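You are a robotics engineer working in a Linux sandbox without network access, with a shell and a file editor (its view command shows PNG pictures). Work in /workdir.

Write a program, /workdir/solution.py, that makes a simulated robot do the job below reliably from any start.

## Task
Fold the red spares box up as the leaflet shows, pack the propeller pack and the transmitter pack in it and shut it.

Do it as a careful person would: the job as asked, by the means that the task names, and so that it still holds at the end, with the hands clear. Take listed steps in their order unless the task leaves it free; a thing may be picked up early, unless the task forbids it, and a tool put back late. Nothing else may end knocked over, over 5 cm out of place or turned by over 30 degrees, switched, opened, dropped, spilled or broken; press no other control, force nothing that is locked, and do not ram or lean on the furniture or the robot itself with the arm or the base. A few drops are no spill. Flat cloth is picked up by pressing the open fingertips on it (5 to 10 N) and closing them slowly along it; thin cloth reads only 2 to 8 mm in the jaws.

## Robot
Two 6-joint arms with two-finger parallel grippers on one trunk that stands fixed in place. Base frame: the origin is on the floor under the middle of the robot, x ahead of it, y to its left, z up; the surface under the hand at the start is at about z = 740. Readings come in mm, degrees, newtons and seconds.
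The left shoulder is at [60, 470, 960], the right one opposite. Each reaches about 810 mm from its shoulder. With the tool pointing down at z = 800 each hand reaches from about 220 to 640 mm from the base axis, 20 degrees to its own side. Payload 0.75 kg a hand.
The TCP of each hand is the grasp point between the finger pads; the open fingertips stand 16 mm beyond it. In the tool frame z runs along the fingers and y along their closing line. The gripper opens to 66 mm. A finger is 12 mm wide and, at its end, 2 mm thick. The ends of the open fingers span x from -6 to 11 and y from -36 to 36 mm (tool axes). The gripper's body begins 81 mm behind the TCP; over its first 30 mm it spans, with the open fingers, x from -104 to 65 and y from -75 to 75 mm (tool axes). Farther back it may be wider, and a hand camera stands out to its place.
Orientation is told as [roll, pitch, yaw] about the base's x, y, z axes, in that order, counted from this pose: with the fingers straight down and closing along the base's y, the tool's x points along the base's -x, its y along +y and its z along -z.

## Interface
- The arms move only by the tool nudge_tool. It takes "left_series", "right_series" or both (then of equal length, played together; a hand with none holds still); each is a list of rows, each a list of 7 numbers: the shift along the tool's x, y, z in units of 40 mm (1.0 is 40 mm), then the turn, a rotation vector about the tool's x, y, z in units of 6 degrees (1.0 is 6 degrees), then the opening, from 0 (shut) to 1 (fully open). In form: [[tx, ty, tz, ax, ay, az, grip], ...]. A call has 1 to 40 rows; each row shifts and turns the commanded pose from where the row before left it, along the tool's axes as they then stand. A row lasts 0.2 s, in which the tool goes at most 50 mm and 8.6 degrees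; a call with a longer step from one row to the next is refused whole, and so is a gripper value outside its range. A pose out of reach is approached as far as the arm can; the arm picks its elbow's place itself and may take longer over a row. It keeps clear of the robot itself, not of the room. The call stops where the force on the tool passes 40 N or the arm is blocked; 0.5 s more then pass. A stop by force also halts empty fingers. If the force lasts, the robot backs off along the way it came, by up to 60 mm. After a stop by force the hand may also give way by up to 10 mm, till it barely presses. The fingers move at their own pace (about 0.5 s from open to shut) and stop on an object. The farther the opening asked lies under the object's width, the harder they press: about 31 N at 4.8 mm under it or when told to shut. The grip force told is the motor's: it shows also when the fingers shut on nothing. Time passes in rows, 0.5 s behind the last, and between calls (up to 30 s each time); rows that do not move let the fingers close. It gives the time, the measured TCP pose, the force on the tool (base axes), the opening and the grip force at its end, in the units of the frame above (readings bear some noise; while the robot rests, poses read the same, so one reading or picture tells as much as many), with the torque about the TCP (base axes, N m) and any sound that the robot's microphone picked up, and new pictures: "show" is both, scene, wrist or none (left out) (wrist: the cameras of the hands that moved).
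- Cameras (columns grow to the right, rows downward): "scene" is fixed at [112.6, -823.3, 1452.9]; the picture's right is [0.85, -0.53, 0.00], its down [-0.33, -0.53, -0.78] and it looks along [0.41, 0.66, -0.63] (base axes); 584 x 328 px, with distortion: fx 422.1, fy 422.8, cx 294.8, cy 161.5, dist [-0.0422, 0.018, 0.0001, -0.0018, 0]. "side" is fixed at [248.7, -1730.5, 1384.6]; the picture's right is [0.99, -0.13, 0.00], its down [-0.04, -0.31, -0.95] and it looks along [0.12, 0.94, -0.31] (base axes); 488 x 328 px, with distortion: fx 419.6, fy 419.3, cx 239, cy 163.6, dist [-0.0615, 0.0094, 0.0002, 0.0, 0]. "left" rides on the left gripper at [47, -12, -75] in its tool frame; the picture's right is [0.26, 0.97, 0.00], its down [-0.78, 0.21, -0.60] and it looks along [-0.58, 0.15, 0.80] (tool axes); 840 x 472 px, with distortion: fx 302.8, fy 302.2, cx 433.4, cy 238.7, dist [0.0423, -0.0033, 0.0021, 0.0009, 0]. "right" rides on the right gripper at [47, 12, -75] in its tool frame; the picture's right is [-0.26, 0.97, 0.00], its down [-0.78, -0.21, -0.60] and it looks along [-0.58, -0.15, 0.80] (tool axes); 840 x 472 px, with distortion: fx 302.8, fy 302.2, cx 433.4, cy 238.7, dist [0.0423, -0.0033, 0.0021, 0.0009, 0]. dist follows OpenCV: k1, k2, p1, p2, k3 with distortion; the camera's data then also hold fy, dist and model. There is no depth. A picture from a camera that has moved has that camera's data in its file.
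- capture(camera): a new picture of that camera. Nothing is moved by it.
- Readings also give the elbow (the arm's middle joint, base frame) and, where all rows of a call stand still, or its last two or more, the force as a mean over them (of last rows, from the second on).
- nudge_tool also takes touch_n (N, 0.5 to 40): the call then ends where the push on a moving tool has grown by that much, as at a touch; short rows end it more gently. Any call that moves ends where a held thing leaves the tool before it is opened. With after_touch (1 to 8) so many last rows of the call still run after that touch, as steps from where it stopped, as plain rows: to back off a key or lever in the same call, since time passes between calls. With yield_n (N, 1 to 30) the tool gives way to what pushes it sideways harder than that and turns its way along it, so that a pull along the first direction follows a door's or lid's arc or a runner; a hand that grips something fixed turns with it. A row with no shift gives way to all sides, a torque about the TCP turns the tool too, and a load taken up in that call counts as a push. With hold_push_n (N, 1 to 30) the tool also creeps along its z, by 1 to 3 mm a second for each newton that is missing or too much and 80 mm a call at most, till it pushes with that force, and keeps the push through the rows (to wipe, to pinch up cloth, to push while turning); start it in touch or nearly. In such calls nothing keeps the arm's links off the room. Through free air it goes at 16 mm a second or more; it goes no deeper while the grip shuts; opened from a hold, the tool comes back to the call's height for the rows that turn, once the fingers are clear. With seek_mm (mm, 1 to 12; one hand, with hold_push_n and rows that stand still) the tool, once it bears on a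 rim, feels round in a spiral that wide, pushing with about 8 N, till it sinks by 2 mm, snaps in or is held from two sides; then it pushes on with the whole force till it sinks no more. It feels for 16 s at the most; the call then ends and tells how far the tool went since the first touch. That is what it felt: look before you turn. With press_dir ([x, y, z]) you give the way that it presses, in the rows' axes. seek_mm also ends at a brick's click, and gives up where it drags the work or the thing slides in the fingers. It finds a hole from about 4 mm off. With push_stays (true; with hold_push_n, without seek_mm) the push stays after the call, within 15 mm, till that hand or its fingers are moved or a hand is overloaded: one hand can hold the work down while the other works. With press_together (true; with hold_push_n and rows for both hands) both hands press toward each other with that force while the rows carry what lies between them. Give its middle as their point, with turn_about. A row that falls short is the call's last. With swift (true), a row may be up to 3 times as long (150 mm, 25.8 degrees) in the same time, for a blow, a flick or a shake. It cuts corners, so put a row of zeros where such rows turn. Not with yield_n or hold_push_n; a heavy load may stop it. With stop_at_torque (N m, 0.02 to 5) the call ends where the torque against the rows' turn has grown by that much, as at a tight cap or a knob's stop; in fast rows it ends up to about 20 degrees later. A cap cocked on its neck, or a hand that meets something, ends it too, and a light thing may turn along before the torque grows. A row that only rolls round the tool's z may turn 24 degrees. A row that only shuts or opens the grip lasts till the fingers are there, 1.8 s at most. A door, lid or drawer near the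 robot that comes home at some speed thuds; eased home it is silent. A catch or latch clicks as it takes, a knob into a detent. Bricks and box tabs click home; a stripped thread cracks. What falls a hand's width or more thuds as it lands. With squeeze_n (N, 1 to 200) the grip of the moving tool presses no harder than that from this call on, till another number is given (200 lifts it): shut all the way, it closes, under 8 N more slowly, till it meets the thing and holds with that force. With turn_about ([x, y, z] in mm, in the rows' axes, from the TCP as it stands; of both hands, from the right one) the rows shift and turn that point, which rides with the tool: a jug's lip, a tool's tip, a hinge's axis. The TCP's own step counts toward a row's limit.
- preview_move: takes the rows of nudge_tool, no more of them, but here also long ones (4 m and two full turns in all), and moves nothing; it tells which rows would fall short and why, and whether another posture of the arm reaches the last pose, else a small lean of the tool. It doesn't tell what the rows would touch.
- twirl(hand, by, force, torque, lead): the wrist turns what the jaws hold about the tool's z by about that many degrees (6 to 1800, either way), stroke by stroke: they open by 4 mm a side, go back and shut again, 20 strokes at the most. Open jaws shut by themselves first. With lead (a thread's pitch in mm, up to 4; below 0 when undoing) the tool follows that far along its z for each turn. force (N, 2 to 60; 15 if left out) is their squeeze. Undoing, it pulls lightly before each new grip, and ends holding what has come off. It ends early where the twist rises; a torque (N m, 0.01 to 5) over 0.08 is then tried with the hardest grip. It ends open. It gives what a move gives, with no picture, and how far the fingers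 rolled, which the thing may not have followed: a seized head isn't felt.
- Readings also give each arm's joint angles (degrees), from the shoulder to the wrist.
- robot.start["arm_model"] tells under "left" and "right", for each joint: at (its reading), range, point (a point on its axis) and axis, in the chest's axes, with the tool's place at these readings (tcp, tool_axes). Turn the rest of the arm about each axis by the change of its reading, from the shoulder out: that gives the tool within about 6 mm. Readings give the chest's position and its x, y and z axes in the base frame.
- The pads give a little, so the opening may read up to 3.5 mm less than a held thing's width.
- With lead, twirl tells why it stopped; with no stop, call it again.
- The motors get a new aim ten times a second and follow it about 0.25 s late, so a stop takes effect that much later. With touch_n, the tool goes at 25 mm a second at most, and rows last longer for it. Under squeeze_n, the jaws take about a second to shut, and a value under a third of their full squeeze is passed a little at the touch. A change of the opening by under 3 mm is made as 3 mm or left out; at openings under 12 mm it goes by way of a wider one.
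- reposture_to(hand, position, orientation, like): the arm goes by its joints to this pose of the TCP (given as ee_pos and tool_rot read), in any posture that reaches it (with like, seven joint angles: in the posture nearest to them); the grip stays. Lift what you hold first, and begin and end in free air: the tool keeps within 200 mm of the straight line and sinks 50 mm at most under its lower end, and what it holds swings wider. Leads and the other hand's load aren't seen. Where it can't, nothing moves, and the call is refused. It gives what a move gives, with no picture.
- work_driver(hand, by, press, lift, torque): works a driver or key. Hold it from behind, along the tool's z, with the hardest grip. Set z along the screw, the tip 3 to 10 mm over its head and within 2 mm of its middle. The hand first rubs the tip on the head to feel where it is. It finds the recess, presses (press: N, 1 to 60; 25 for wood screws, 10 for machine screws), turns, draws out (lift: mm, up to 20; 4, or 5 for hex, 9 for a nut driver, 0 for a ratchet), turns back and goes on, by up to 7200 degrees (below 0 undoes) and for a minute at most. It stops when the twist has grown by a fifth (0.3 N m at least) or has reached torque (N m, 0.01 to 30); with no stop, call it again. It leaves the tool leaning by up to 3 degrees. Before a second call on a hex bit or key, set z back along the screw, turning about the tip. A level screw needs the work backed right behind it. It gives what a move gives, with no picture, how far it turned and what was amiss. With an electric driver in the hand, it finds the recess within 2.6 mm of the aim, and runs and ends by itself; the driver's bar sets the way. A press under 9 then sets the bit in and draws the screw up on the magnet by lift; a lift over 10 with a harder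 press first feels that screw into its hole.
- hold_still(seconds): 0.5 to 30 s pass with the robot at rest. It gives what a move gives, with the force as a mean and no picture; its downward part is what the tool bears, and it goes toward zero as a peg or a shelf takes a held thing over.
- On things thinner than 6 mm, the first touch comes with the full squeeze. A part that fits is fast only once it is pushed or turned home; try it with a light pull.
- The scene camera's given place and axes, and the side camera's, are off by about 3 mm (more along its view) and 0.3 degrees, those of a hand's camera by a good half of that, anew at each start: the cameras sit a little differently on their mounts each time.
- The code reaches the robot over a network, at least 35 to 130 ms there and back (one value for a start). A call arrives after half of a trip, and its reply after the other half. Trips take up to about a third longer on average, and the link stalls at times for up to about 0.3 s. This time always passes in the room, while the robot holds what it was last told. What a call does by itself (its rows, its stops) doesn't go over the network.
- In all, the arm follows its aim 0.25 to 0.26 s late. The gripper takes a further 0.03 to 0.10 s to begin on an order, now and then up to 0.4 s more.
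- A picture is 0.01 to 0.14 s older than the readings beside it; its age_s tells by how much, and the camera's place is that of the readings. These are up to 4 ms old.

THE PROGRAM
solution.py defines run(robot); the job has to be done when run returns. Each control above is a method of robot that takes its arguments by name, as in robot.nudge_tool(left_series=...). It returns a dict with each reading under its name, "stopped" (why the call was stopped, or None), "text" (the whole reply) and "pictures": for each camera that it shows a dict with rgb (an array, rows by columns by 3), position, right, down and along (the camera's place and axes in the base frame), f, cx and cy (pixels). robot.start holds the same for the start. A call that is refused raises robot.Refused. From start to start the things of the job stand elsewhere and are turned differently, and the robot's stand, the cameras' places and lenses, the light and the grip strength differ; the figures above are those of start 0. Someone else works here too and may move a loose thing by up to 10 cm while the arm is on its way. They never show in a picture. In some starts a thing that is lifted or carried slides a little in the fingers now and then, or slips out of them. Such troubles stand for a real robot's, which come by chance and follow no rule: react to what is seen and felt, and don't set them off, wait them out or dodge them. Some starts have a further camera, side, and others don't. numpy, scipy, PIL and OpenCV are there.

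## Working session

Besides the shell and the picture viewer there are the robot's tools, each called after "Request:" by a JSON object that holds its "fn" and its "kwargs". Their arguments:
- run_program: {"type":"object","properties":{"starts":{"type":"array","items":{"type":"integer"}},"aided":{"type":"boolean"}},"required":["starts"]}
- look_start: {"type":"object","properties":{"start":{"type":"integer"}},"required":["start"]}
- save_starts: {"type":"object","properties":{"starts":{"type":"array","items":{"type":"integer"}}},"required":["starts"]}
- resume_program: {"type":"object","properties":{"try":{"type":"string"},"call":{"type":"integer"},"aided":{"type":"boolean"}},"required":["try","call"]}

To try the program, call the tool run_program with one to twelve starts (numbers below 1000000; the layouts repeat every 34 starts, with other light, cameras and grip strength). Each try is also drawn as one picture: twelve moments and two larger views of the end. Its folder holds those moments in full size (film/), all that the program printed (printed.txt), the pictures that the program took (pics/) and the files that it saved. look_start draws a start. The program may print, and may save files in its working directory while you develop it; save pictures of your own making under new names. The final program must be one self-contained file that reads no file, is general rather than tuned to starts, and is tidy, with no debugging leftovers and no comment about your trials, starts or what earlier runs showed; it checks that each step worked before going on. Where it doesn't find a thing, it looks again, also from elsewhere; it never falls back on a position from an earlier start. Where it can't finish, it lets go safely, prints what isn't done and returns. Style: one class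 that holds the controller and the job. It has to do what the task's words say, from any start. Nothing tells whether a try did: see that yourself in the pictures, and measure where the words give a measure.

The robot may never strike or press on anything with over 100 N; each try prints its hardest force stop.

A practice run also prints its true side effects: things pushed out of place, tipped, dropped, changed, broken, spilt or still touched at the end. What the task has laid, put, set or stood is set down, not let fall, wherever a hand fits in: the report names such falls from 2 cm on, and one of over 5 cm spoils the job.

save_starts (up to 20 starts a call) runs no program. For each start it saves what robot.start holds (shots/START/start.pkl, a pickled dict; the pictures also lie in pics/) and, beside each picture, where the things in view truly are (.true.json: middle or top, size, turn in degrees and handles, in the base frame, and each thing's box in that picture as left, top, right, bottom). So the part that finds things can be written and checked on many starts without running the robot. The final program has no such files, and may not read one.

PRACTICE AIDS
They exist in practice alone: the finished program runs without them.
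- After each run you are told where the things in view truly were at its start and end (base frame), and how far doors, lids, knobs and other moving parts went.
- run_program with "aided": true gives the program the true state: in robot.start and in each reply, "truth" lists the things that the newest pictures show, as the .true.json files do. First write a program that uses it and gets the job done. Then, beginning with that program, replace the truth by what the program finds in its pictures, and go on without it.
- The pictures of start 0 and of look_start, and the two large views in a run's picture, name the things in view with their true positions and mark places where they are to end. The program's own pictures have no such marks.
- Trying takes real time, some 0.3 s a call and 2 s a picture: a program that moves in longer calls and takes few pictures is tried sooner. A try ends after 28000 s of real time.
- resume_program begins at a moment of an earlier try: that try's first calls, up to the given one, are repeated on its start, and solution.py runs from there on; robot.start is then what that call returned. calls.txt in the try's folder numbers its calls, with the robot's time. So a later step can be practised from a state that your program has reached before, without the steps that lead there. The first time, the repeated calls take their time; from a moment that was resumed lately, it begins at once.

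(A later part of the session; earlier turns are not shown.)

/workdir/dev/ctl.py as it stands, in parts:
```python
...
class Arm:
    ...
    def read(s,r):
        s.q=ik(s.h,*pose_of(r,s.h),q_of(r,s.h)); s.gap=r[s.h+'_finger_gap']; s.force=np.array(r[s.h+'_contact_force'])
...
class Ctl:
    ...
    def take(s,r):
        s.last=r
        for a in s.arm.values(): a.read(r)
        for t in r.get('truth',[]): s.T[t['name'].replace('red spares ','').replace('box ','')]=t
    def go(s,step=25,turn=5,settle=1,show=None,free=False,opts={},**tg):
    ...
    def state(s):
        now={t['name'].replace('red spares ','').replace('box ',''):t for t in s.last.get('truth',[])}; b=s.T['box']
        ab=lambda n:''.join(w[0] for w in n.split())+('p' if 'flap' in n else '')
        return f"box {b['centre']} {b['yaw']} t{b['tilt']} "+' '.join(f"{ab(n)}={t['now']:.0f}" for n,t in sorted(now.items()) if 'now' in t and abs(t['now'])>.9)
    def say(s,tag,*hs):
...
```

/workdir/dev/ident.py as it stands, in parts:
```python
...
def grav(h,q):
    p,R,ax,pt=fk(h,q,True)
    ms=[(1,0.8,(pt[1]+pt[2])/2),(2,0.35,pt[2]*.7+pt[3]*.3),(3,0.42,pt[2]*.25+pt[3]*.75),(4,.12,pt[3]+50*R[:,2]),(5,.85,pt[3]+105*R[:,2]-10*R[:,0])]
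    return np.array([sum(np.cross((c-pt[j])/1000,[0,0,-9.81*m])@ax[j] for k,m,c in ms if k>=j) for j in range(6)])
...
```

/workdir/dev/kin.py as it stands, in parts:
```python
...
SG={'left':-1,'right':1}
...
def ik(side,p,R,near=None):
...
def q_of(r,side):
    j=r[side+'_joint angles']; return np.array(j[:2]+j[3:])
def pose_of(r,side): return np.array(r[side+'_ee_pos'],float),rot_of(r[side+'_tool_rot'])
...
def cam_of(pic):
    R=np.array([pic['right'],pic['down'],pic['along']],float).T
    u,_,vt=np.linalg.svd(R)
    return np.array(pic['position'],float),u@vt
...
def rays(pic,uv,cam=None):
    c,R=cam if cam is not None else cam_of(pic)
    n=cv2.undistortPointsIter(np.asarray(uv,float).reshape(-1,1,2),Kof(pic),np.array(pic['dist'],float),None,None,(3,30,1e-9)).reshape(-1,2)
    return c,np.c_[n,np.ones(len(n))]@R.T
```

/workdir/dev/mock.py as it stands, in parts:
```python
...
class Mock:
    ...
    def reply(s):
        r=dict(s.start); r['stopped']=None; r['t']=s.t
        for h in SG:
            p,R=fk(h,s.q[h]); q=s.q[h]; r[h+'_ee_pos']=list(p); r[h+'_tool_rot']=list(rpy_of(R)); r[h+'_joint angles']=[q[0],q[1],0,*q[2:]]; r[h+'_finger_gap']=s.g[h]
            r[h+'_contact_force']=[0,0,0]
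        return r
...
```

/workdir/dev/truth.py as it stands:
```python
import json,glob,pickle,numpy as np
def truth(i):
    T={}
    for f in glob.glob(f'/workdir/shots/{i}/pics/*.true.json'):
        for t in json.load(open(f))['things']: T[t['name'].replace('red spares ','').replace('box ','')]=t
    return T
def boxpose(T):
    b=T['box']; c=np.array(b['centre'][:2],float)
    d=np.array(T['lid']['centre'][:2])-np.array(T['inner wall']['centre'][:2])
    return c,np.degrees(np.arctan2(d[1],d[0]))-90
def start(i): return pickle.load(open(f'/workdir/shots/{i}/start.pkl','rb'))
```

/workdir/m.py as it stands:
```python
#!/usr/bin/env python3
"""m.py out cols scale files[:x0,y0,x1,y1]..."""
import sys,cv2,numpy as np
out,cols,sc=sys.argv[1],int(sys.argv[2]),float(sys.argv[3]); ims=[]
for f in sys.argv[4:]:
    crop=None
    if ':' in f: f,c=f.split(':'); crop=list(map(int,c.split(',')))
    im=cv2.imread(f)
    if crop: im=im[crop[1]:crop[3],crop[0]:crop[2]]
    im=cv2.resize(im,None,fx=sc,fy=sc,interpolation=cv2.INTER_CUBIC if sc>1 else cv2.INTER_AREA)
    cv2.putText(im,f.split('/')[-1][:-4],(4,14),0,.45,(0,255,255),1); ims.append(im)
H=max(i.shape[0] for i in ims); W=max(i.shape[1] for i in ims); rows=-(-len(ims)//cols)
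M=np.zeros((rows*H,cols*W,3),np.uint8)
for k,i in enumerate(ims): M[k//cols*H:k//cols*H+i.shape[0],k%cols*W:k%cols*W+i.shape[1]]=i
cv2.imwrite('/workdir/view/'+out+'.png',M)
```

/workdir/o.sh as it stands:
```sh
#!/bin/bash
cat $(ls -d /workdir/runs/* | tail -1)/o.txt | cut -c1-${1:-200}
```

View /workdir/view/a.png

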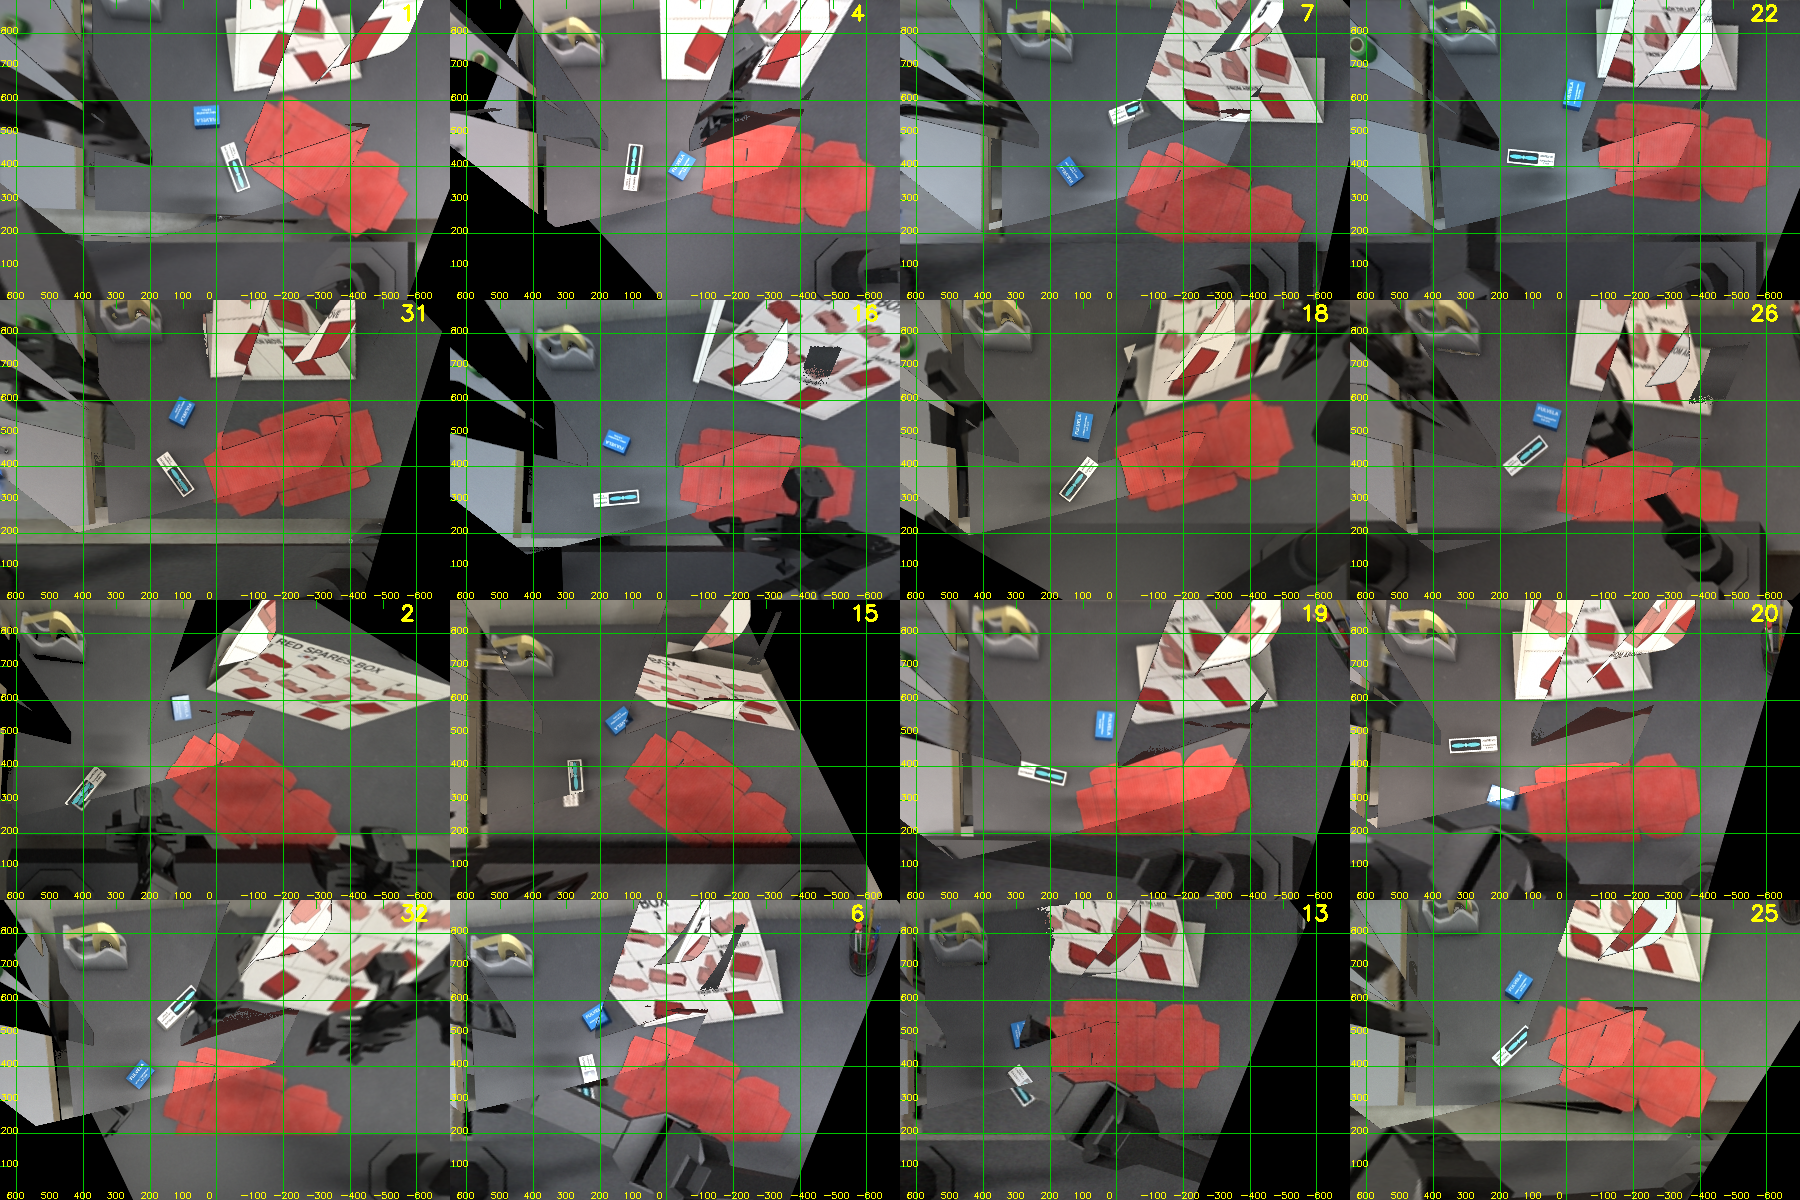

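```bash
cd /workdir; P=runs/011_start17/pics; ./m.py a 4 6 $P/024_left.png:300,130,370,200 $P/024_left.png:500,180,570,250 runs/012_start17/pics/009_left.png:300,130,370,200 runs/012_start17/pics/009_left.png:500,180,570,250 $P/016_left.png:300,130,370,200 runs/003_start17/pics/040_right.png:395,150,465,220; cat $P/024_left.json; cat runs/011_start17/calls.txt | tr '\n' ';'
```

```text
{"position": [309.2, 137.1, 855.0], "right": [-0.1364, 0.973, -0.1861], "down": [0.7931, 0.2198, 0.5682], "along": [0.5937, -0.0701, -0.8016], "f": 302.8, "cx": 433.4, "cy": 238.7, "fy": 302.2, "dist": [0.0423, -0.0033, 0.0021, 0.0009, 0], "model": "radial", "age_s": 0.092}1 4.8 s nudge_tool;2 6.2 s nudge_tool;3 8.2 s nudge_tool;4 9.5 s nudge_tool;5 10.5 s nudge_tool;6 11.5 s nudge_tool;7 12.4 s nudge_tool;8 13.4 s nudge_tool;9 14.6 s nudge_tool;10 15.8 s nudge_tool;11 17.1 s nudge_tool;12 18.5 s nudge_tool;13 19.5 s nudge_tool;14 20.7 s nudge_tool;15 21.9 s nudge_tool;16 23.2 s nudge_tool;17 24.6 s nudge_tool;18 26.2 s nudge_tool;19 28.1 s nudge_tool;20 29.1 s nudge_tool;21 30.5 s nudge_tool;22 32.3 s nudge_tool;23 35.2 s nudge_tool;24 37.0 s nudge_tool;25 39.8 s nudge_tool;26 41.6 s nudge_tool;27 44.3 s nudge_tool;28 46.3 s nudge_tool;29 49.1 s nudge_tool;30 50.9 s nudge_tool;31 53.6 s nudge_tool;32 55.4 s nudge_tool;33 76.0 s hold_still;34 76.9 s nudge_tool;
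```

View /workdir/view/a.png

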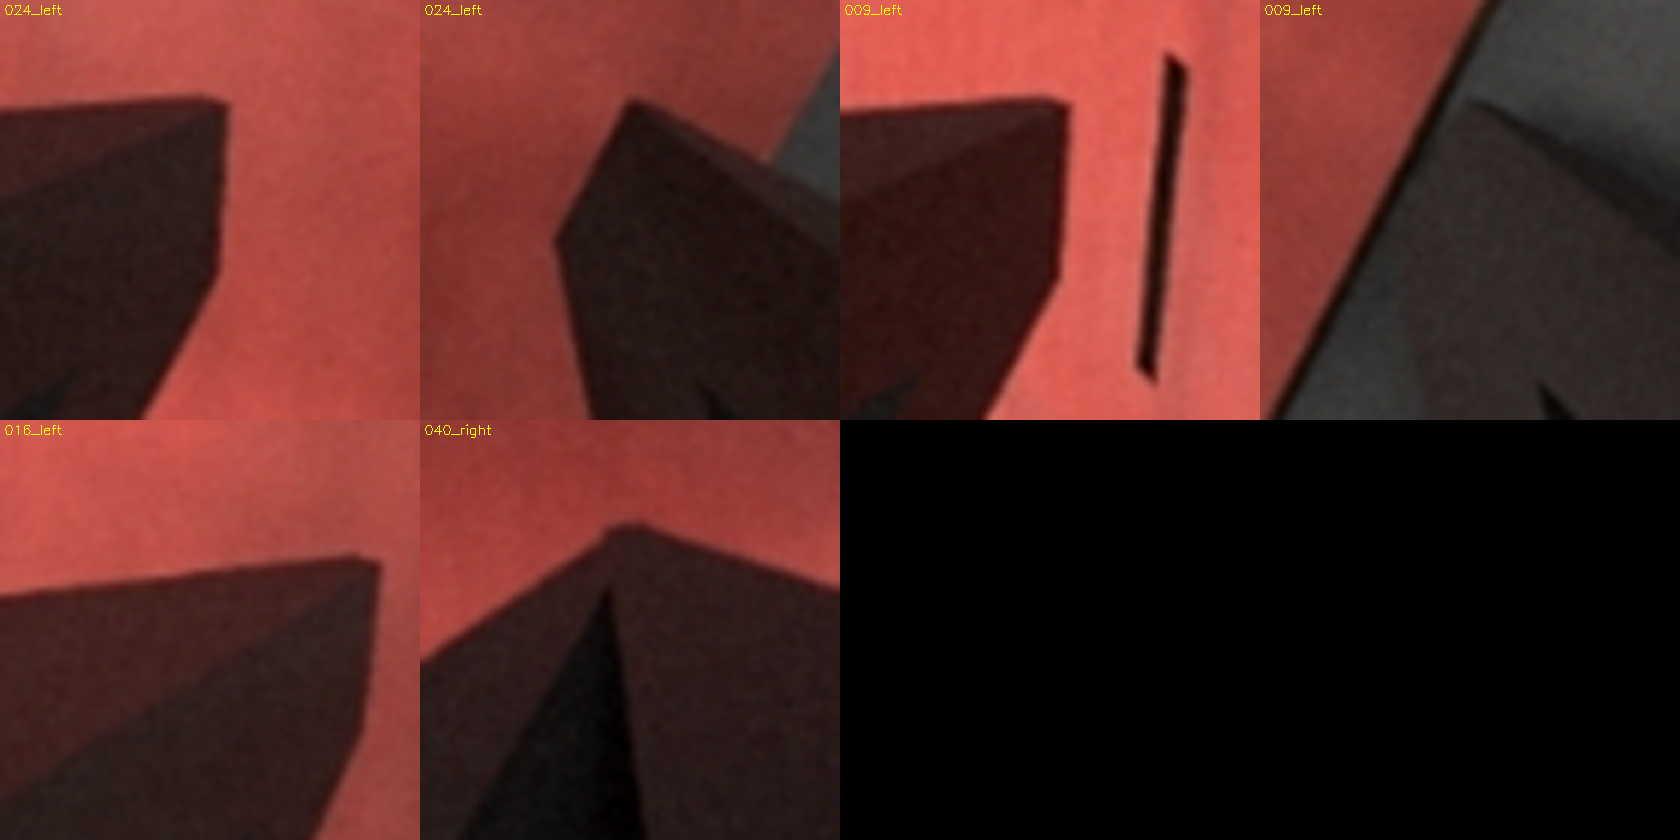

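```bash
cd /workdir; cat > /tmp/a.py <<'E'
import sys; sys.path.insert(0,'/workdir/dev')
from kin import *
from truth import *
np.set_printoptions(suppress=True,precision=2,linewidth=200)
r=start(17); pic=r['pictures']['left']; p,R=pose_of(r,'left'); c,Rc=cam_of(pic); cam=(R.T@(c-p),R.T@Rc); print(cam)
for a,b in (((337.8,146.8),(534.5,195.8)),((335.8,176),(521.7,219.8))):
    o,d=rays(pic,[a,b],cam)
    A=np.c_[d[0],-d[1]]; t=np.linalg.lstsq(A,np.array([0,-66,0.]),rcond=None)[0]; print(o+d[0]*t[0],o+d[1]*t[1])
o,d=rays(pic,[(333,145.7)],cam); print(o+d[0]*(16-o[2])/d[0][2])
print({k:type(v).__name__ for k,v in r.items()})
E
python3 /tmp/a.py
```

```text
(array([ 46.97, -11.99, -75.08]), array([[ 0.26, -0.78, -0.58],
       [ 0.97,  0.2 ,  0.15],
       [-0.  , -0.6 ,  0.8 ]]))
[  7.39 -31.76  16.82] [ 7.28 34.24 16.77]
[ -2.69 -31.74  16.97] [-2.87 34.26 16.88]
[  7.71 -33.    16.  ]
{'stopped': 'NoneType', 'text': 'str', 't': 'float', 'left_ee_pos': 'list', 'left_tool_rot': 'list', 'left_contact_force': 'list', 'left_torque': 'list', 'left_finger_gap': 'float', 'left_grip_force': 'float', 'left_joint angles': 'list', 'left_elbow': 'list', 'right_ee_pos': 'list', 'right_tool_rot': 'list', 'right_contact_force': 'list', 'right_torque': 'list', 'right_finger_gap': 'float', 'right_grip_force': 'float', 'right_joint angles': 'list', 'right_elbow': 'list', 'chest position': 'list', 'chest axes': 'list', 'pictures': 'dict', 'arm_model': 'dict'}
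```

```bash
cd /workdir; cat > /tmp/a.py <<'E'
import sys; sys.path.insert(0,'/workdir/dev')
from kin import *
import pickle
np.set_printoptions(suppress=True,precision=3,linewidth=200)
exec(open('dev/ident.py').read().split('for h in SG')[0])
for h in SG:
  for f in ('005','006'):
    X=[];prev=None
    for cmd,r in pickle.load(open(f'/workdir/runs/{f}_start17/log.pkl','rb')):
        if cmd is None or h+'_torque' not in r or r.get('stopped'): continue
        q=ik(h,*pose_of(r,h),q_of(r,h)); qc=ik(h,*cmd[h],q)
        if qc is None: continue
        if prev is not None: X.append((qc-q,qc-prev,grav(h,q)))
        prev=qc
    X=np.array(X); X=X[np.abs(X[:,0]).max(1)<3]
    for j in range(6):
        Z=X[np.abs(X[:,1,j])>2.5]
        if len(Z)<6: continue
        A=np.c_[np.sign(Z[:,1,j]),Z[:,2,j],np.ones(len(Z))]; y=Z[:,0,j]; w=np.ones(len(y))
        for _ in range(8):
            c=np.linalg.lstsq(A*w[:,None],y*w,rcond=1e-3)[0]; e=y-A@c; s=1.48*np.median(abs(e))+1e-4; w=1/np.sqrt(1+(e/s/2)**2)
        print(h,f,j,len(Z),'play,grav,const',c,'res',round(s,3),'G',np.percentile(Z[:,2,j],[2,98]))
E
python3 /tmp/a.py; grep -n "reposture\|cmd" runs/005_start17/solution.py | head
```

```text
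left 005 0 21 play,grav,const [ 0.115  0.    -0.069] res 0.122 G [0. 0.]
left 005 1 21 play,grav,const [ 1.057 -0.327  1.903] res 0.346 G [ 5.32  10.744]
left 005 2 24 play,grav,const [ 0.311  0.716 -2.231] res 0.574 G [3.386 4.51 ]
left 005 3 22 play,grav,const [-0.07  -0.947  0.747] res 0.37 G [-0.378  0.343]
left 005 4 23 play,grav,const [ 0.099 -0.688 -0.423] res 0.463 G [-0.079  0.519]
left 005 5 24 play,grav,const [ 0.191 -1.287 -0.309] res 0.258 G [-0.037  0.043]
left 006 0 11 play,grav,const [ 0.112  0.    -0.044] res 0.063 G [0. 0.]
left 006 1 12 play,grav,const [ 0.91  -0.325  0.755] res 0.087 G [4.999 5.461]
left 006 2 12 play,grav,const [ 0.447  0.08  -0.576] res 0.144 G [3.702 4.207]
left 006 3 12 play,grav,const [ 0.262 -0.262  0.006] res 0.051 G [-0.457  0.014]
left 006 4 12 play,grav,const [ 0.166 -1.327  0.297] res 0.142 G [-0.126  0.337]
left 006 5 12 play,grav,const [ 0.28  -7.876  0.142] res 0.111 G [0.001 0.007]
right 005 0 20 play,grav,const [ 0.057  0.    -0.046] res 0.111 G [0. 0.]
right 005 1 24 play,grav,const [ 0.995 -0.18   1.284] res 0.144 G [4.603 9.28 ]
right 005 2 23 play,grav,const [ 0.358 -0.088  0.201] res 0.312 G [3.435 4.195]
right 005 3 25 play,grav,const [ 0.008  0.008 -0.113] res 0.243 G [-0.462  0.433]
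right 005 4 25 play,grav,const [ 0.082 -0.553  0.018] res 0.38 G [-0.046  0.366]
right 005 5 25 play,grav,const [ 0.2    1.444 -0.061] res 0.249 G [-0.042  0.035]
right 006 0 11 play,grav,const [0.159 0.    0.022] res 0.095 G [0. 0.]
right 006 1 12 play,grav,const [ 0.925  0.066 -1.558] res 0.045 G [6.531 8.002]
right 006 2 12 play,grav,const [ 0.445 -0.437  1.354] res 0.188 G [3.495 4.072]
right 006 3 11 play,grav,const [ 0.198  5.694 -0.209] res 0.044 G [-0.022  0.056]
right 006 4 12 play,grav,const [ 0.178 -0.607  0.086] res 0.192 G [0.048 0.331]
right 006 5 17 play,grav,const [ 0.17  28.737 -0.005] res 0.17 G [-0.001  0.005]
17:            print(h,q_of(r,h)-ik(h,*c.cmd[h],q_of(r,h)),np.array(r[h+'_contact_force']), pose_of(r,h)[0]-p)
```

```bash
cd /workdir; cat > dev/core.py <<'E'
import numpy as np
import cv2
from types import SimpleNamespace
from scipy.spatial.transform import Rotation

HANDS = ('left', 'right')
SIGN = {'left': -1, 'right': 1}
TABLE = 740.0
UP = np.array([0.0, 0.0, 1.0])
DOWN_POSE = np.diag([-1.0, 1.0, -1.0])
PLAY = np.array([.14, .92, .45, .22, .2, .22])        # joint friction over stiffness, degrees
STIFF = np.array([250, 265, 230, 60, 60, 30.0])       # joint stiffness, N m per radian
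TIP = np.array([2.3, 0.0, 16.8])                      # middle of the fingertips, tool frame


def vec(*values):
    return np.array(values, float)


def unit(v):
    return v / np.linalg.norm(v)


def turn(vector):
    """Rotation matrix of a rotation vector in degrees."""
    return cv2.Rodrigues(np.radians(np.asarray(vector, float)))[0]


def turn_of(matrix):
    return np.degrees(Rotation.from_matrix(matrix).as_rotvec())


def about(axis, degrees):
    return turn(np.eye(3)[axis] * degrees)


def cos(degrees):
    return np.cos(np.radians(degrees))


def sin(degrees):
    return np.sin(np.radians(degrees))


def shoulder(hand):
    return vec(60, -470 * SIGN[hand], 960)


def forward(hand, q):
    """Tool position, tool axes, joint axes and points on them, for six joint angles."""
    s, base = SIGN[hand], shoulder(hand)
    a = about(2, s * q[0])
    b = a @ about(1, q[1])
    c = b @ about(1, q[2] - 90)
    d = c @ about(0, s * q[3])
    e = d @ about(1, q[4])
    f = e @ about(0, s * q[5])
    elbow = base + b @ [60, 0, 300]
    wrist = elbow + c @ [300, 0, 0]
    axes = np.array([s * UP, a[:, 1], a[:, 1], s * c[:, 0], d[:, 1], s * e[:, 0]])
    return wrist + 199.8 * f[:, 0], f @ about(1, 90), axes, np.array([base, base, elbow, wrist, wrist, wrist])


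def inverse(hand, p, R):
    """Joint angles (elbow up, wrist unflipped) for a tool pose; beyond reach the arm is stretched toward it."""
    s, w = SIGN[hand], p - 199.8 * R[:, 2] - shoulder(hand)
    upper, flat = np.hypot(60, 300), np.hypot(w[0], w[1])
    span = min(np.hypot(flat, w[2]), 603)
    rise = np.arctan2(w[2], flat) + np.arccos((upper ** 2 + span ** 2 - 300 ** 2) / (2 * upper * span))
    fore = np.degrees(np.arctan2(w[2] - upper * np.sin(rise), flat - upper * np.cos(rise)))
    q0 = np.degrees(np.arctan2(w[1], w[0]))
    q1 = 90 - np.degrees(rise + np.arctan2(60, 300))
    m = (about(2, q0) @ about(1, -fore)).T @ R @ about(1, -90)
    q3, q4, q5 = np.degrees([np.arctan2(m[1, 0], -m[2, 0]), np.arccos(np.clip(m[0, 0], -1, 1)),
                             np.arctan2(m[0, 1], m[0, 2])])
    return vec(s * q0, q1, 90 - q1 - fore, s * q3, q4, s * q5)


class Core:
    def __init__(self, robot):
        self.robot = robot
        self.arms = {h: SimpleNamespace(offset=np.zeros(6), trim=np.zeros(6), push=np.zeros(3), at=TIP)
                     for h in HANDS}
        self.read(robot.start)
        for hand in HANDS:
            self.anchor(hand)
            self.arms[hand].grip = self.arms[hand].gap

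    # ---- arms ----

    def call(self, control, **arguments):
        self.read(getattr(self.robot, control)(**arguments))
        return self.reply

    def read(self, reply):
        self.reply = reply
        for hand, arm in self.arms.items():
            if hand + '_ee_pos' in reply:
                axes = Rotation.from_euler('xyz', reply[hand + '_tool_rot'], degrees=True).as_matrix() @ DOWN_POSE
                arm.read = (np.array(reply[hand + '_ee_pos'], float), axes)
                arm.q = inverse(hand, *arm.read)
                arm.gap = reply[hand + '_finger_gap']
                arm.force = np.array(reply[hand + '_contact_force'], float)

    def anchor(self, hand):
        """Takes the pose as read for the commanded one, as it is at the start and after a stop."""
        arm = self.arms[hand]
        arm.command, arm.aim, arm.push, arm.heading = arm.read, arm.q.copy(), np.zeros(3), np.zeros(6)

    def pose(self, hand):
        arm = self.arms[hand]
        return forward(hand, arm.q + arm.offset)[:2]

    def tip(self, hand):
        p, R = self.pose(hand)
        return p + R @ self.arms[hand].at

    def goal(self, hand):
        arm = self.arms[hand]
        p, R = forward(hand, arm.aim + arm.offset)[:2]
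        return dict(tip=p + R @ arm.at, R=R, at=arm.at, gap=arm.grip, push=arm.push)

    def command_for(self, hand, q, heading, push, at):
        """The pose to command so that soft, sticky joints come to rest at q and exert push."""
        p, R, axes, points = forward(hand, q)
        torque = np.einsum('ij,ij->i', axes, np.cross(p + R @ at - points, push)) / 1000
        reach = np.hypot(*(points[3] - points[0])[:2])
        sag = vec(0, -0.0023 * reach, -0.25, 0, 0, 0)
        return forward(hand, q + sag + self.arms[hand].trim + heading * PLAY + np.degrees(torque / STIFF))[:2]

    def row(self, hand, goal, moving=True):
        arm = self.arms[hand]
        q = inverse(hand, goal['tip'] - goal['R'] @ goal['at'], goal['R']) - arm.offset
        weight = np.clip(np.abs(q - arm.aim) / 0.04, 0, 1)
        arm.heading = arm.heading * (1 - weight) + weight * np.sign(q - arm.aim)
        arm.aim, arm.grip, arm.push, arm.at = q, goal['gap'], goal['push'], goal['at']
        p0, R0 = arm.command
        p, R = arm.command = self.command_for(hand, q, arm.heading * moving, arm.push, arm.at)
        return [*(R0.T @ (p - p0) / 40).tolist(), *(turn_of(R0.T @ R) / 6).tolist(), float(np.clip(arm.grip / 66, 0, 1))]

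    def move(self, plans, step=25.0, twist=5.0, rest=True, free=False, **options):
        """Takes each hand through its waypoints; False if the robot stopped on the way.

        A waypoint sets any of: tip (where the point `at` of the tool is to be), R (tool axes), gap (opening)
        and push (the force to exert). With free, the remaining error trims the sag model.
        """
        plans = {h: p if isinstance(p, list) else [p] for h, p in plans.items()}
        now = {h: self.goal(h) for h in plans}
        rows = {h: [] for h in plans}
        for k in range(max(map(len, plans.values()))):
            then = {h: {**now[h], **(plans[h][k] if k < len(plans[h]) else {})} for h in plans}
            count = 1
            for h in plans:
                a, b = now[h], then[h]
                count = max(count, np.linalg.norm(b['tip'] - a['tip']) / step, np.linalg.norm(b['push'] - a['push']) / 4,
                            np.linalg.norm(turn_of(a['R'].T @ b['R'])) / twist)
            for t in np.linspace(0, 1, int(np.ceil(count)) + 1)[1:]:
                for h in plans:
                    a, b = now[h], then[h]
                    goal = {key: a[key] + (b[key] - a[key]) * t for key in ('tip', 'at', 'gap', 'push')}
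                    rows[h].append(self.row(h, dict(goal, R=a['R'] @ turn(turn_of(a['R'].T @ b['R']) * t))))
            now = then
        for moving in (True, True, False) if rest else ():
            for h in plans:
                rows[h].append(self.row(h, now[h], moving))
        for k in range(0, len(rows[h]), 40):
            if self.call('nudge_tool', **{h + '_series': rows[h][k:k + 40] for h in plans}, **options)['stopped']:
                for h in HANDS:
                    self.anchor(h)
                return False
        for h in plans if free else ():
            arm = self.arms[h]
            arm.trim += np.clip(0.7 * (arm.aim - arm.q), -0.5, 0.5)
        return True

    def jump(self, hand, tip, R):
        """Goes to a pose in free air by the joints, which also makes the commanded pose known exactly."""
        arm = self.arms[hand]
        q = inverse(hand, tip - R @ TIP, R) - arm.offset
        p, Q = self.command_for(hand, q, 0, np.zeros(3), TIP)
        self.call('reposture_to', hand=hand, position=p.tolist(), like=[*q[:2].tolist(), 0.0, *q[2:].tolist()],
                  orientation=Rotation.from_matrix(Q @ DOWN_POSE).as_euler('xyz', degrees=True).tolist())
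        arm.command, arm.aim, arm.push, arm.heading, arm.at = (p, Q), q, np.zeros(3), np.zeros(6), TIP

    # ---- the box's frame: X toward the robot, Y toward the lid, Z up from the table ----

    def place_box(self, x, y, heading):
        """heading: direction of the lid from the base, degrees about the vertical."""
        along = vec(cos(heading), sin(heading), 0)
        self.front, self.back = ('left', 'right') if along[1] < 0 else ('right', 'left')
        self.origin, self.heading = vec(x, y, TABLE), heading
        self.axes = np.column_stack([np.cross(along, UP) * -np.sign(along[1]), along, UP])

    def world(self, *point):
        return self.origin + self.axes @ vec(*point)

    def local(self, point):
        return (point - self.origin) @ self.axes

    def attitude(self, facing, lean=0.0, tilt=0.0):
        """Tool axes: the camera looks toward `facing` (degrees from X); the fingers lean toward +Y and tilt toward +X."""
        m = self.axes @ about(1, -tilt) @ about(0, lean) @ about(2, facing)
        x, z = -m[:, 0], -m[:, 2]
        return np.column_stack([x, np.cross(z, x), z])

    def finger(self, R, toward, gap):
        """The inner edge of the tip of the finger on the side `toward` (world), in the tool frame."""
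        return TIP + vec(0, np.sign(R[:, 1] @ toward) * gap / 2, 0)
E
cat > dev/harness.py <<'E'
"""dev mixin: truth, logging, checkpoints, clearance"""
import sys,pickle,os,glob
from core import *
from scipy.spatial import cKDTree
np.set_printoptions(suppress=True,precision=1,linewidth=220)
def boxpts(x,y,z,d=6):
    g=[np.linspace(a,b,max(2,int(abs(b-a)/d)+1)) for a,b in (x,y,z)]; P=np.stack(np.meshgrid(*g,indexing='ij'),-1); m=np.ones(P.shape[:3],bool); m[1:-1,1:-1,1:-1]=False
    return P[m]
BODY={h:np.vstack([boxpts((-22,22),(-76,76),(-70,-82)),boxpts((-32,28),(-76,76),(-82,-100)),boxpts((-35,20),(-20,20),(-100,-125)),boxpts((-100,-60),(-27,27),(-88,-128)),boxpts((-60,-35),(-15,15),(-105,-122)),
      boxpts((20,62),(SIGN[h]*2,SIGN[h]*22),(-67,-86)),boxpts((-35,32),(-33,33),(-125,-225))]) for h in HANDS}
def fingerpts(g):
    out=[]
    for z in np.arange(16.8,-70,-4):
        f=lambda v:np.interp(-z,[-16.8,35,50,70],v); x0,x1,y0,y1=f([-2.8,-23,-28,-20]),f([7.3,22,28,20]),f([0,4,5,6]),f([1.3,24,27,27])
        for s in (1,-1): out.append(boxpts((x0,x1),(s*(g/2+y0),s*(g/2+y1)),(z,z),4))
    return np.unique(np.vstack(out),axis=0)
_F={}
def cloud(h,q,g):
    p,R,ax,pt=forward(h,q); g=int(round(g))
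    if g not in _F: _F[g]=fingerpts(g)
    d=unit(pt[3]-pt[2]); a=unit(np.cross(d,UP)); b=np.cross(d,a)
    fore=np.array([pt[2]+d*t+(a*cos(w)+b*sin(w))*(38 if t>200 else 30) for t in range(0,301,10) for w in range(0,360,30)])
    return p+_F[g]@R.T,np.vstack([p+BODY[h]@R.T,fore])
SHORT={'right side':'rs','left side':'ls','right front ear':'rfe','left front ear':'lfe','right back ear':'rbe','left back ear':'lbe','front wall':'fw','wall top':'wt','inner wall':'iw','back wall':'bw','lid':'lid','right lid wing':'rw','left lid wing':'lw','lid flap':'fl'}
class Dev:
    def __init__(s,robot):
        s.T={}; s.n=0; s.log=[]; s.worst=(999,999); s.out=open('o.txt','w'); sys.stdout=s.out
        super().__init__(robot)
    def read(s,r):
        super().read(r)
        for t in r.get('truth',[]): s.T[t['name'].replace('red spares ','').replace('box ','')]=t
        for k in r:
            if 'reach' in k or 'sound' in k or 'hear' in k: print('   !',s.n,k[:30],str(r[k])[:150])
        if r.get('stopped'): print('   ! STOP',s.n,r['stopped'])
    def call(s,control,**a):
        s.n+=1; r=super().call(control,**a)
        s.log.append((s.n,control,{h:dict(vars(A)) for h,A in s.arms.items()}))
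        if control!='capture':
            c={h:np.vstack(cloud(h,A.q+A.offset,A.gap)) for h,A in s.arms.items()}
            d=cKDTree(c['left']).query(c['right'],distance_upper_bound=60)[0].min(); P=np.vstack(list(c.values())); st=np.hypot(np.maximum(P[:,0]-180,0),np.maximum(P[:,2]-833,0)).min()
            s.worst=(min(s.worst[0],d),min(s.worst[1],st))
        return r
    def sync(s):
        b=s.T['box']; s.place_box(*b['centre'][:2],b['yaw']+90)
    def ang(s,n):
        return s.T[{v:k for k,v in SHORT.items()}[n]].get('now',0)
    def say(s,tag,*hs):
        now={t['name'].replace('red spares ','').replace('box ',''):t for t in s.reply.get('truth',[])}; b=s.T.get('box')
        txt=' '.join(f"{h[0]}:{s.local(s.tip(h))} e{(s.tip(h)-s.goal(h)['tip'])@s.axes} F{s.arms[h].force@s.axes} g{s.arms[h].gap:.0f}" for h in hs)
        st=f"box{b['centre'][:2]}{b['yaw']}"+(f" t{b['tilt']}" if b['tilt'] else '') if b else ''
        w=''.join(f' {n}{v:.0f}' for n,v in zip(('HH','ST'),s.worst) if v<25); s.worst=(999,999)
        print(s.n,tag,txt,st,' '.join(f"{SHORT[n]}={t['now']:.0f}" for n,t in sorted(now.items()) if 'now' in t and abs(t['now'])>.9)+w,flush=True)
    def snap(s,*cams):
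        for c in cams: s.call('capture',camera=c)
    def mark(s,name):
        pickle.dump({k:v for k,v in vars(s).items() if k not in ('robot','out','log','reply')},open(f'cp_{name}.pkl','wb')); print(f'== {name} at call {s.n}',flush=True)
    def load(s,run,name):
        vars(s).update(pickle.load(open(glob.glob(f'/workdir/runs/{run}*/cp_{name}.pkl')[0],'rb')))
    def save(s): pickle.dump(s.log,open('log.pkl','wb'))
E
cat > solution.py <<'E'
import sys; sys.path.insert(0,'/workdir/dev')
from harness import *
class J(Dev,Core):
    def hold(s,h,X,Y,lean=30,force=12):
        f=1 if h==s.front else -1; R=s.attitude(90*f,lean*f); low=TIP+vec(5,0,0)
        s.move({h:[dict(tip=s.world(X,Y,70),R=R,at=low,gap=66),dict(tip=s.world(X,Y,12))]},free=True)
        s.move({h:[dict(tip=s.world(X,Y,3)),dict(push=-force*UP)]},step=5)
    def away(s,h):
        g=s.goal(h); s.move({h:[dict(push=0*UP),dict(tip=g['tip']+70*UP)]})
def run(robot):
    s=J(robot); s.sync()
    s.arms['right'].offset=vec(0.18,0.7,-1.05,-1.22,1.43,1.84); s.arms['left'].offset=vec(-1.3,-0.81,0.9,3.93,-0.41,2.3)
    F,B=s.front,s.back
    s.jump(F,s.world(0,-170,150),s.attitude(90,25)); s.jump(B,s.world(0,170,150),s.attitude(-90,-25)); s.say('home',F,B)
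    s.hold(B,0,20,force=5); s.say('press',B); s.snap('scene')
    t=s.goal(B)['tip']
    for d in (10,20,40):
        s.move({B:dict(tip=t+[0,d,0])},step=8); s.say(f'slide{d}',B)
    s.move({B:dict(tip=t+[-20,40,0])},step=8); s.say('slide x',B)
    s.move({B:dict(R=about(2,10)@s.goal(B)['R'])},twist=2); s.say('turn',B)
    s.move({B:dict(R=about(2,-10)@s.goal(B)['R'])},twist=2); s.say('turn',B)
    s.away(B); s.sync(); s.say('up',B)
    s.hold(B,0,25,lean=40,force=14); s.say('hold',B)
    n=-s.axes[:,0]; R=s.attitude(90,20,7); H=s.world(-86.5,-25,1.4); low=vec(5,0,0)
    def P(th,r,t=0): return H+r*(n*cos(th)+UP*sin(th))+t*(n*sin(th)-UP*cos(th))
    at=s.finger(R,n,66)+low
    s.move({F:[dict(tip=P(0,56)+70*UP,R=R,at=at,gap=66),dict(tip=P(0,56)+10*UP)]},free=True); s.say('over',F)
    s.move({F:[dict(tip=P(0,56,1.4)),dict(push=-3*UP)]},step=4); s.say('touch',F)
    s.move({F:dict(tip=s.tip(F),push=0*UP)}); s.say('rest',F)
    t=s.tip(F); s.move({F:dict(gap=56,at=s.finger(R,n,56)+low,tip=t-5*n,push=-7*n)},step=2); s.say('load',F,B)
    H=s.tip(F)-51.2*n; H[2]=s.tip(F)[2]; trim=np.zeros(3)
    for th in (8,16,26,36,46,56):
        rad=unit(P(th,1)-H); tan=unit(P(th+90,1)-H)
        s.move({F:dict(tip=P(th,51.2)+trim,push=-7*rad+min(th/10,2.5)*tan)},step=3,rest=False); s.say(f'lift{th}',F)
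        e=P(th,51.2)-s.tip(F); trim+=0.6*(e-rad*(e@rad))
    s.move({F:dict(tip=s.tip(F)+8*rad,push=0*UP)}); s.say('off',F,B); s.sync()
    s.mark('lifted')
    H=s.world(-86.5,-25,1.4); th0=s.ang('ls')
    s.move({F:[dict(tip=P(th0,60)+30*UP,at=s.finger(R,n,56)),dict(tip=P(th0,58,6)),dict(tip=P(th0,44,7))]},step=8); s.say('under',F)
    for top in (70,90,105,120,135):
        s.move({F:[dict(tip=P(th,42,1.4),gap=g,at=s.finger(R,n,g),push=2.5*unit(P(th+90,1)-H)) for th in np.linspace(th0+5,top,8) for g in [np.interp(th,[40,90],[56,20])]]},step=5); s.say(f'push{top}',F,B)
        th0=top-35
        s.move({F:[dict(tip=P(th,42,1.4),push=0*UP) for th in np.linspace(top,th0,5)]},step=5); s.say('  back',F)
    s.snap('left','right','scene'); s.call('hold_still',seconds=20); s.say('later'); s.save()
E
python3 dev/mock.py 17; grep -o "^[0-9]* [a-z0-9]*\| HH.*\| ST.*" /tmp/mock/o.txt | tr '\n' ' '
```

```text
2 home 4 press 6 slide10 7 slide20 8 slide40 9 slide 10 turn 11 turn 12 up 14 hold 15 over 16 touch 17 rest 18 load 19 lift8 20 lift16 21 lift26 22 lift36 23 lift46 24 lift56  HH24 25 off  HH24 26 under 27 push70 28  29 push90 30  31 push105 32  33 push120 34  35 push135  HH15 36  40 later ok left [ 32.   9.  36.   0.  48. -70.] [ 48.  68. 103.  23.  85.  32.]
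ok right [  36.   11.   75.    0.   26. -115.] [ 62.  45. 112.  78.  80.  62.]
```

Request:
{"fn": "run_program", "kwargs": {"starts": [17], "aided": true}}

```text
start 17: the program ran to its end; ended at 103 s after 40 calls; force stops 0; side effects: kit box is still touched; picture: runs/016_start17/film.png
truly, at the start (base frame, mm): red spares box middle [361.0, -15.0, 741.0], turned 180.0 degrees; propeller pack middle [392.0, 272.0, 749.0], turned -150.0 degrees; red spares box inside top [361.0, -17.0, 743.0], turned 180.0 degrees; transmitter pack middle [654.0, 157.0, 749.0], turned 97.0 degrees; red spares box right side middle [249.0, -15.0, 741.0], turned to 0.0 degrees (shut 90.0, open 0.0); red spares box right back ear middle [249.0, -122.0, 741.0], turned to 0.0 degrees (shut 90.0, open 0.0); red spares box back wall middle [361.0, -122.0, 741.0], turned to -0.0 degrees (shut 90.0, open 0.0); red spares box right front ear middle [249.0, 93.0, 741.0], turned to -0.0 degrees (shut 90.0, open 0.0); red spares box front wall middle [361.0, 92.0, 741.0], turned to -0.0 degrees (shut 90.0, open 0.0); red spares box right lid wing middle [259.0, -227.0, 741.0], turned to 0.0 degrees (shut 90.0, open 0.0); red spares box lid middle [361.0, -224.0, 741.0], turned to 0.0 degrees (shut 90.0, open 0.0); red spares box wall top middle [361.0, 121.0, 741.0], turned to -0.0 degrees (shut 90.0, open 0.0); red spares box left side middle [473.0, -15.0, 741.0], turned to 0.0 degrees (shut 90.0, open 0.0); red spares box left back ear middle [473.0, -122.0, 741.0], turned to 0.0 degrees (shut 90.0, open 0.0); red spares box inner wall middle [361.0, 150.0, 741.0], turned to -0.0 degrees (shut 90.0, open 0.0); red spares box left front ear middle [473.0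, 92.0, 741.0], turned to -0.0 degrees (shut 90.0, open 0.0)
truly, at the end (base frame, mm): red spares box middle [344.0, 22.0, 741.0], turned -178.0 degrees; propeller pack middle [392.0, 272.0, 749.0], turned -150.0 degrees; red spares box inside top [344.0, 20.0, 743.0], turned -178.0 degrees; transmitter pack middle [654.0, 157.0, 749.0], turned 97.0 degrees; red spares box left side middle [456.0, 26.0, 741.0], turned to 0.0 degrees (shut 90.0, open 0.0); red spares box back wall middle [348.0, -85.0, 741.0], turned to 0.1 degrees (shut 90.0, open 0.0); red spares box left front ear middle [452.0, 133.0, 742.0], turned to -0.0 degrees (shut 90.0, open 0.0); red spares box right side middle [232.0, 18.0, 742.0], turned to 0.1 degrees (shut 90.0, open 0.0); red spares box front wall middle [340.0, 129.0, 742.0], turned to 0.0 degrees (shut 90.0, open 0.0); red spares box left back ear middle [460.0, -81.0, 742.0], turned to 0.1 degrees (shut 90.0, open 0.0); red spares box right back ear middle [236.0, -89.0, 742.0], turned to 0.1 degrees (shut 90.0, open 0.0); red spares box wall top middle [339.0, 158.0, 742.0], turned to 0.0 degrees (shut 90.0, open 0.0); red spares box inner wall middle [338.0, 186.0, 742.0], turned to 0.0 degrees (shut 90.0, open 0.0); red spares box lid middle [352.0, -187.0, 742.0], turned to -0.0 degrees (shut 90.0, open 0.0); red spares box right front ear middle [228.0, 125.0, 742.0], turned to -0.0 degrees (shut 90.0, open 0.0); red spares box left lid wing middle [453.0, -187.0, 742.0], turned to 0.0 degrees (shut 90.0, open 0.0)
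truly, parts that move: red spares box right side turns from 90 (shut) to 0 (open) degrees: 0 at the start, 0 to 0.1 on the way, 0.1 at the end; red spares box right back ear turns from 90 (shut) to 0 (open) degrees: 0 at the start, 0 to 0.1 on the way, 0.1 at the end; red spares box back wall turns from 90 (shut) to 0 (open) degrees: -0 at the start, -0 to 0.1 on the way, 0.1 at the end; red spares box right front ear turns from 90 (shut) to 0 (open) degrees: -0 at the start, -0 to -0 on the way, -0 at the end; red spares box front wall turns from 90 (shut) to 0 (open) degrees: -0 at the start, -0 to 0.1 on the way, 0 at the end; red spares box right lid wing turns from 90 (shut) to 0 (open) degrees: 0 at the start, 0 to 0 on the way, 0 at the end; red spares box lid turns from 90 (shut) to 0 (open) degrees: 0 at the start, -0.1 to 0 on the way, -0 at the end; red spares box wall top turns from 90 (shut) to 0 (open) degrees: -0 at the start, -0 to -0 on the way, 0 at the end
```

```bash
cd /workdir; ./o.sh
```

```text
2 home l:[  -2.5 -169.8  156.3] e[-2.5  0.2  6.3] F[-0.7  0.9  3.7] g66 r:[  0.9 169.8 143.4] e[ 0.9 -0.2 -6.6] F[-7.7 -5.2 -0.9] g66 box[361.0, -15.0]180.0 
4 press r:[-0.7 19.1  2.2] e[-0.7 -0.9 -0.8] F[-1.  -3.   4.1] g66 box[361.0, -15.0]180.0 
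6 slide10 r:[-1.4 14.7  2.1] e[-1.4  4.7 -0.9] F[3.1 6.2 4.7] g66 box[361.0, -11.0]180.0 
7 slide20 r:[-1.2  3.7  2.4] e[-1.2  3.7 -0.6] F[-0.1  0.4  1. ] g66 box[361.0, -1.0]180.0 
8 slide40 r:[ -1.6 -15.8   2.1] e[-1.6  4.2 -0.9] F[-1.2  2.6  6.3] g66 box[363.0, 17.0]-180.0 
9 slide x r:[ 17.5 -17.1   2.1] e[-2.5  2.9 -0.9] F[-1.7  0.1  2.6] g66 box[349.0, 18.0]-180.0 
10 turn r:[ 19.7 -17.1   2.1] e[-0.3  2.9 -0.9] F[2.8 4.  2.3] g66 box[347.0, 21.0]-179.0 
11 turn r:[ 20.6 -19.2   2.1] e[ 0.6  0.8 -0.9] F[-1.8  0.3  2.4] g66 box[347.0, 21.0]-179.0 
12 up r:[ 8.5 16.4 70.3] e[ 2.3  0.5 -2.7] F[-0.1  0.6 -0.4] g66 box[347.0, 21.0]-179.0 
14 hold r:[-0.3 25.6  2.3] e[-0.3  0.6 -0.7] F[-0.8 -3.   9.5] g66 box[347.0, 21.0]-179.0 
15 over l:[-140.3  -26.7    8.1] e[ 2.2 -1.7 -3.3] F[ 4.8 -3.8 -0.6] g66 box[347.0, 21.0]-179.0 
16 touch l:[-142.5  -23.     2.8] e[-0.   2.   2.8] F[ 5.1 -3.1  2.5] g66 box[347.0, 21.0]-179.0 
17 rest l:[-145.2  -21.2    8.5] e[-2.6  1.9  5.7] F[ 1.6 -2.4  0.3] g66 box[347.0, 21.0]-179.0 
18 load l:[-130.   -19.6    6.3] e[10.1  1.6 -2.2] F[ 2.  -2.1  1.7] g56 r:[-0.2 25.8  2.4] e[-0.2  0.8 -0.6] F[-0.9 -1.8 10.4] g66 box[347.0, 21.0]-179.0 
19 lift8 l:[-118.7  -19.     5.7] e[10.8  0.6 -7.7] F[-11.7  10.5  -2.8] g56 box[347.0, 21.0]-179.0 
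20 lift16 l:[-113.6  -19.2   12.1] e[ 13.9   0.7 -11.9] F[-10.2  10.9  -6.4] g56 box[347.0, 21.0]-179.0 
21 lift26 l:[-109.6  -19.5   22. ] e[ 14.1   0.7 -12.7] F[-9.7  9.9 -4.1] g56 box[347.0, 21.0]-179.0 
22 lift36 l:[-104.9  -20.7   27.4] e[ 14.3  -0.5 -14.6] F[-10.7  10.3  -4.7] g56 box[347.0, 21.0]-179.0 
23 lift46 l:[-101.3  -20.1   32.1] e[ 12.7  -0.6 -15.8] F[-10.7  10.2  -4.9] g56 box[347.0, 21.0]-179.0 
24 lift56 l:[-94.9 -21.2  35. ] e[ 12.9  -2.  -17.8] F[-10.6  10.2  -3.8] g56 box[347.0, 21.0]-179.0 
25 off l:[-99.9 -20.5  34.6] e[-0.5  0.7 -7. ] F[-8.8  9.1 -2.7] g56 r:[-0.1 25.9  2.4] e[-0.1  0.9 -0.6] F[-1.4 -2.2 11. ] g66 box[347.0, 21.0]-179.0 
== lifted at call 25
26 under l:[-142.3  -25.3    4.5] e[-11.8  -0.3  10.1] F[-10.9   5.6   6.4] g56 box[347.0, 21.0]-179.0 
27 push70 l:[-98.2 -25.7  35.6] e[ 3.9 -0.7 -4.8] F[ 3.4 -3.6 -1.7] g34 r:[ 1.8 25.2  2.4] e[ 1.8  0.2 -0.6] F[ 0.7 -2.4 10.6] g66 box[344.0, 22.0]-178.0 
28   back l:[-123.5  -24.6   26.2] e[-1.8  0.4  1.9] F[ 1.4 -1.2 -0.5] g34 box[344.0, 22.0]-178.0 
29 push90 l:[-83.1 -24.7  35.7] e[ 4.8  0.3 -7.7] F[-2.5  1.5 -3.4] g19 r:[ 1.8 25.3  2.4] e[ 1.8  0.3 -0.6] F[ 1.  -1.1 11.7] g66 box[344.0, 22.0]-178.0 
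30   back l:[-113.4  -25.5   36. ] e[-1.6 -0.5  1. ] F[ 8.5 -8.   0.5] g19 box[344.0, 22.0]-178.0 
31 push105 l:[-72.9 -25.3  33.7] e[ 4.1 -0.3 -8.6] F[-5.   5.1 -2.3] g20 r:[ 1.8 25.3  2.3] e[ 1.8  0.3 -0.7] F[-0.6 -2.6 11.8] g66 box[344.0, 22.0]-178.0 
32   back l:[-104.8  -24.3   41.4] e[-2.7  0.7  1. ] F[-0.1 -0.6 -0.2] g20 box[344.0, 22.0]-178.0 
33 push120 l:[-61.8 -26.3  29.8] e[ 4.9 -1.3 -8.7] F[ 3.7 -3.9 -2.2] g19 r:[ 1.8 25.4  2.3] e[ 1.8  0.4 -0.7] F[ 0.6 -1.9 11.2] g66 box[344.0, 22.0]-178.0  HH18
34   back l:[-92.6 -24.8  43.7] e[-1.   0.2  0.6] F[ 0.5 -0.1  0.3] g19 box[344.0, 22.0]-178.0 
35 push135 l:[-53.8 -27.2  24.7] e[ 3.9 -2.2 -7.4] F[ 1.6 -1.9 -2.6] g19 r:[ 1.8 25.4  2.3] e[ 1.8  0.4 -0.7] F[-0.8 -1.2 10.8] g66 box[344.0, 22.0]-178.0  HH9
36   back l:[-81.6 -24.5  44.5] e[-1.   0.5  1.5] F[ 3.3 -4.4  0. ] g19 box[344.0, 22.0]-178.0 
40 later  box[344.0, 22.0]-178.0 
```

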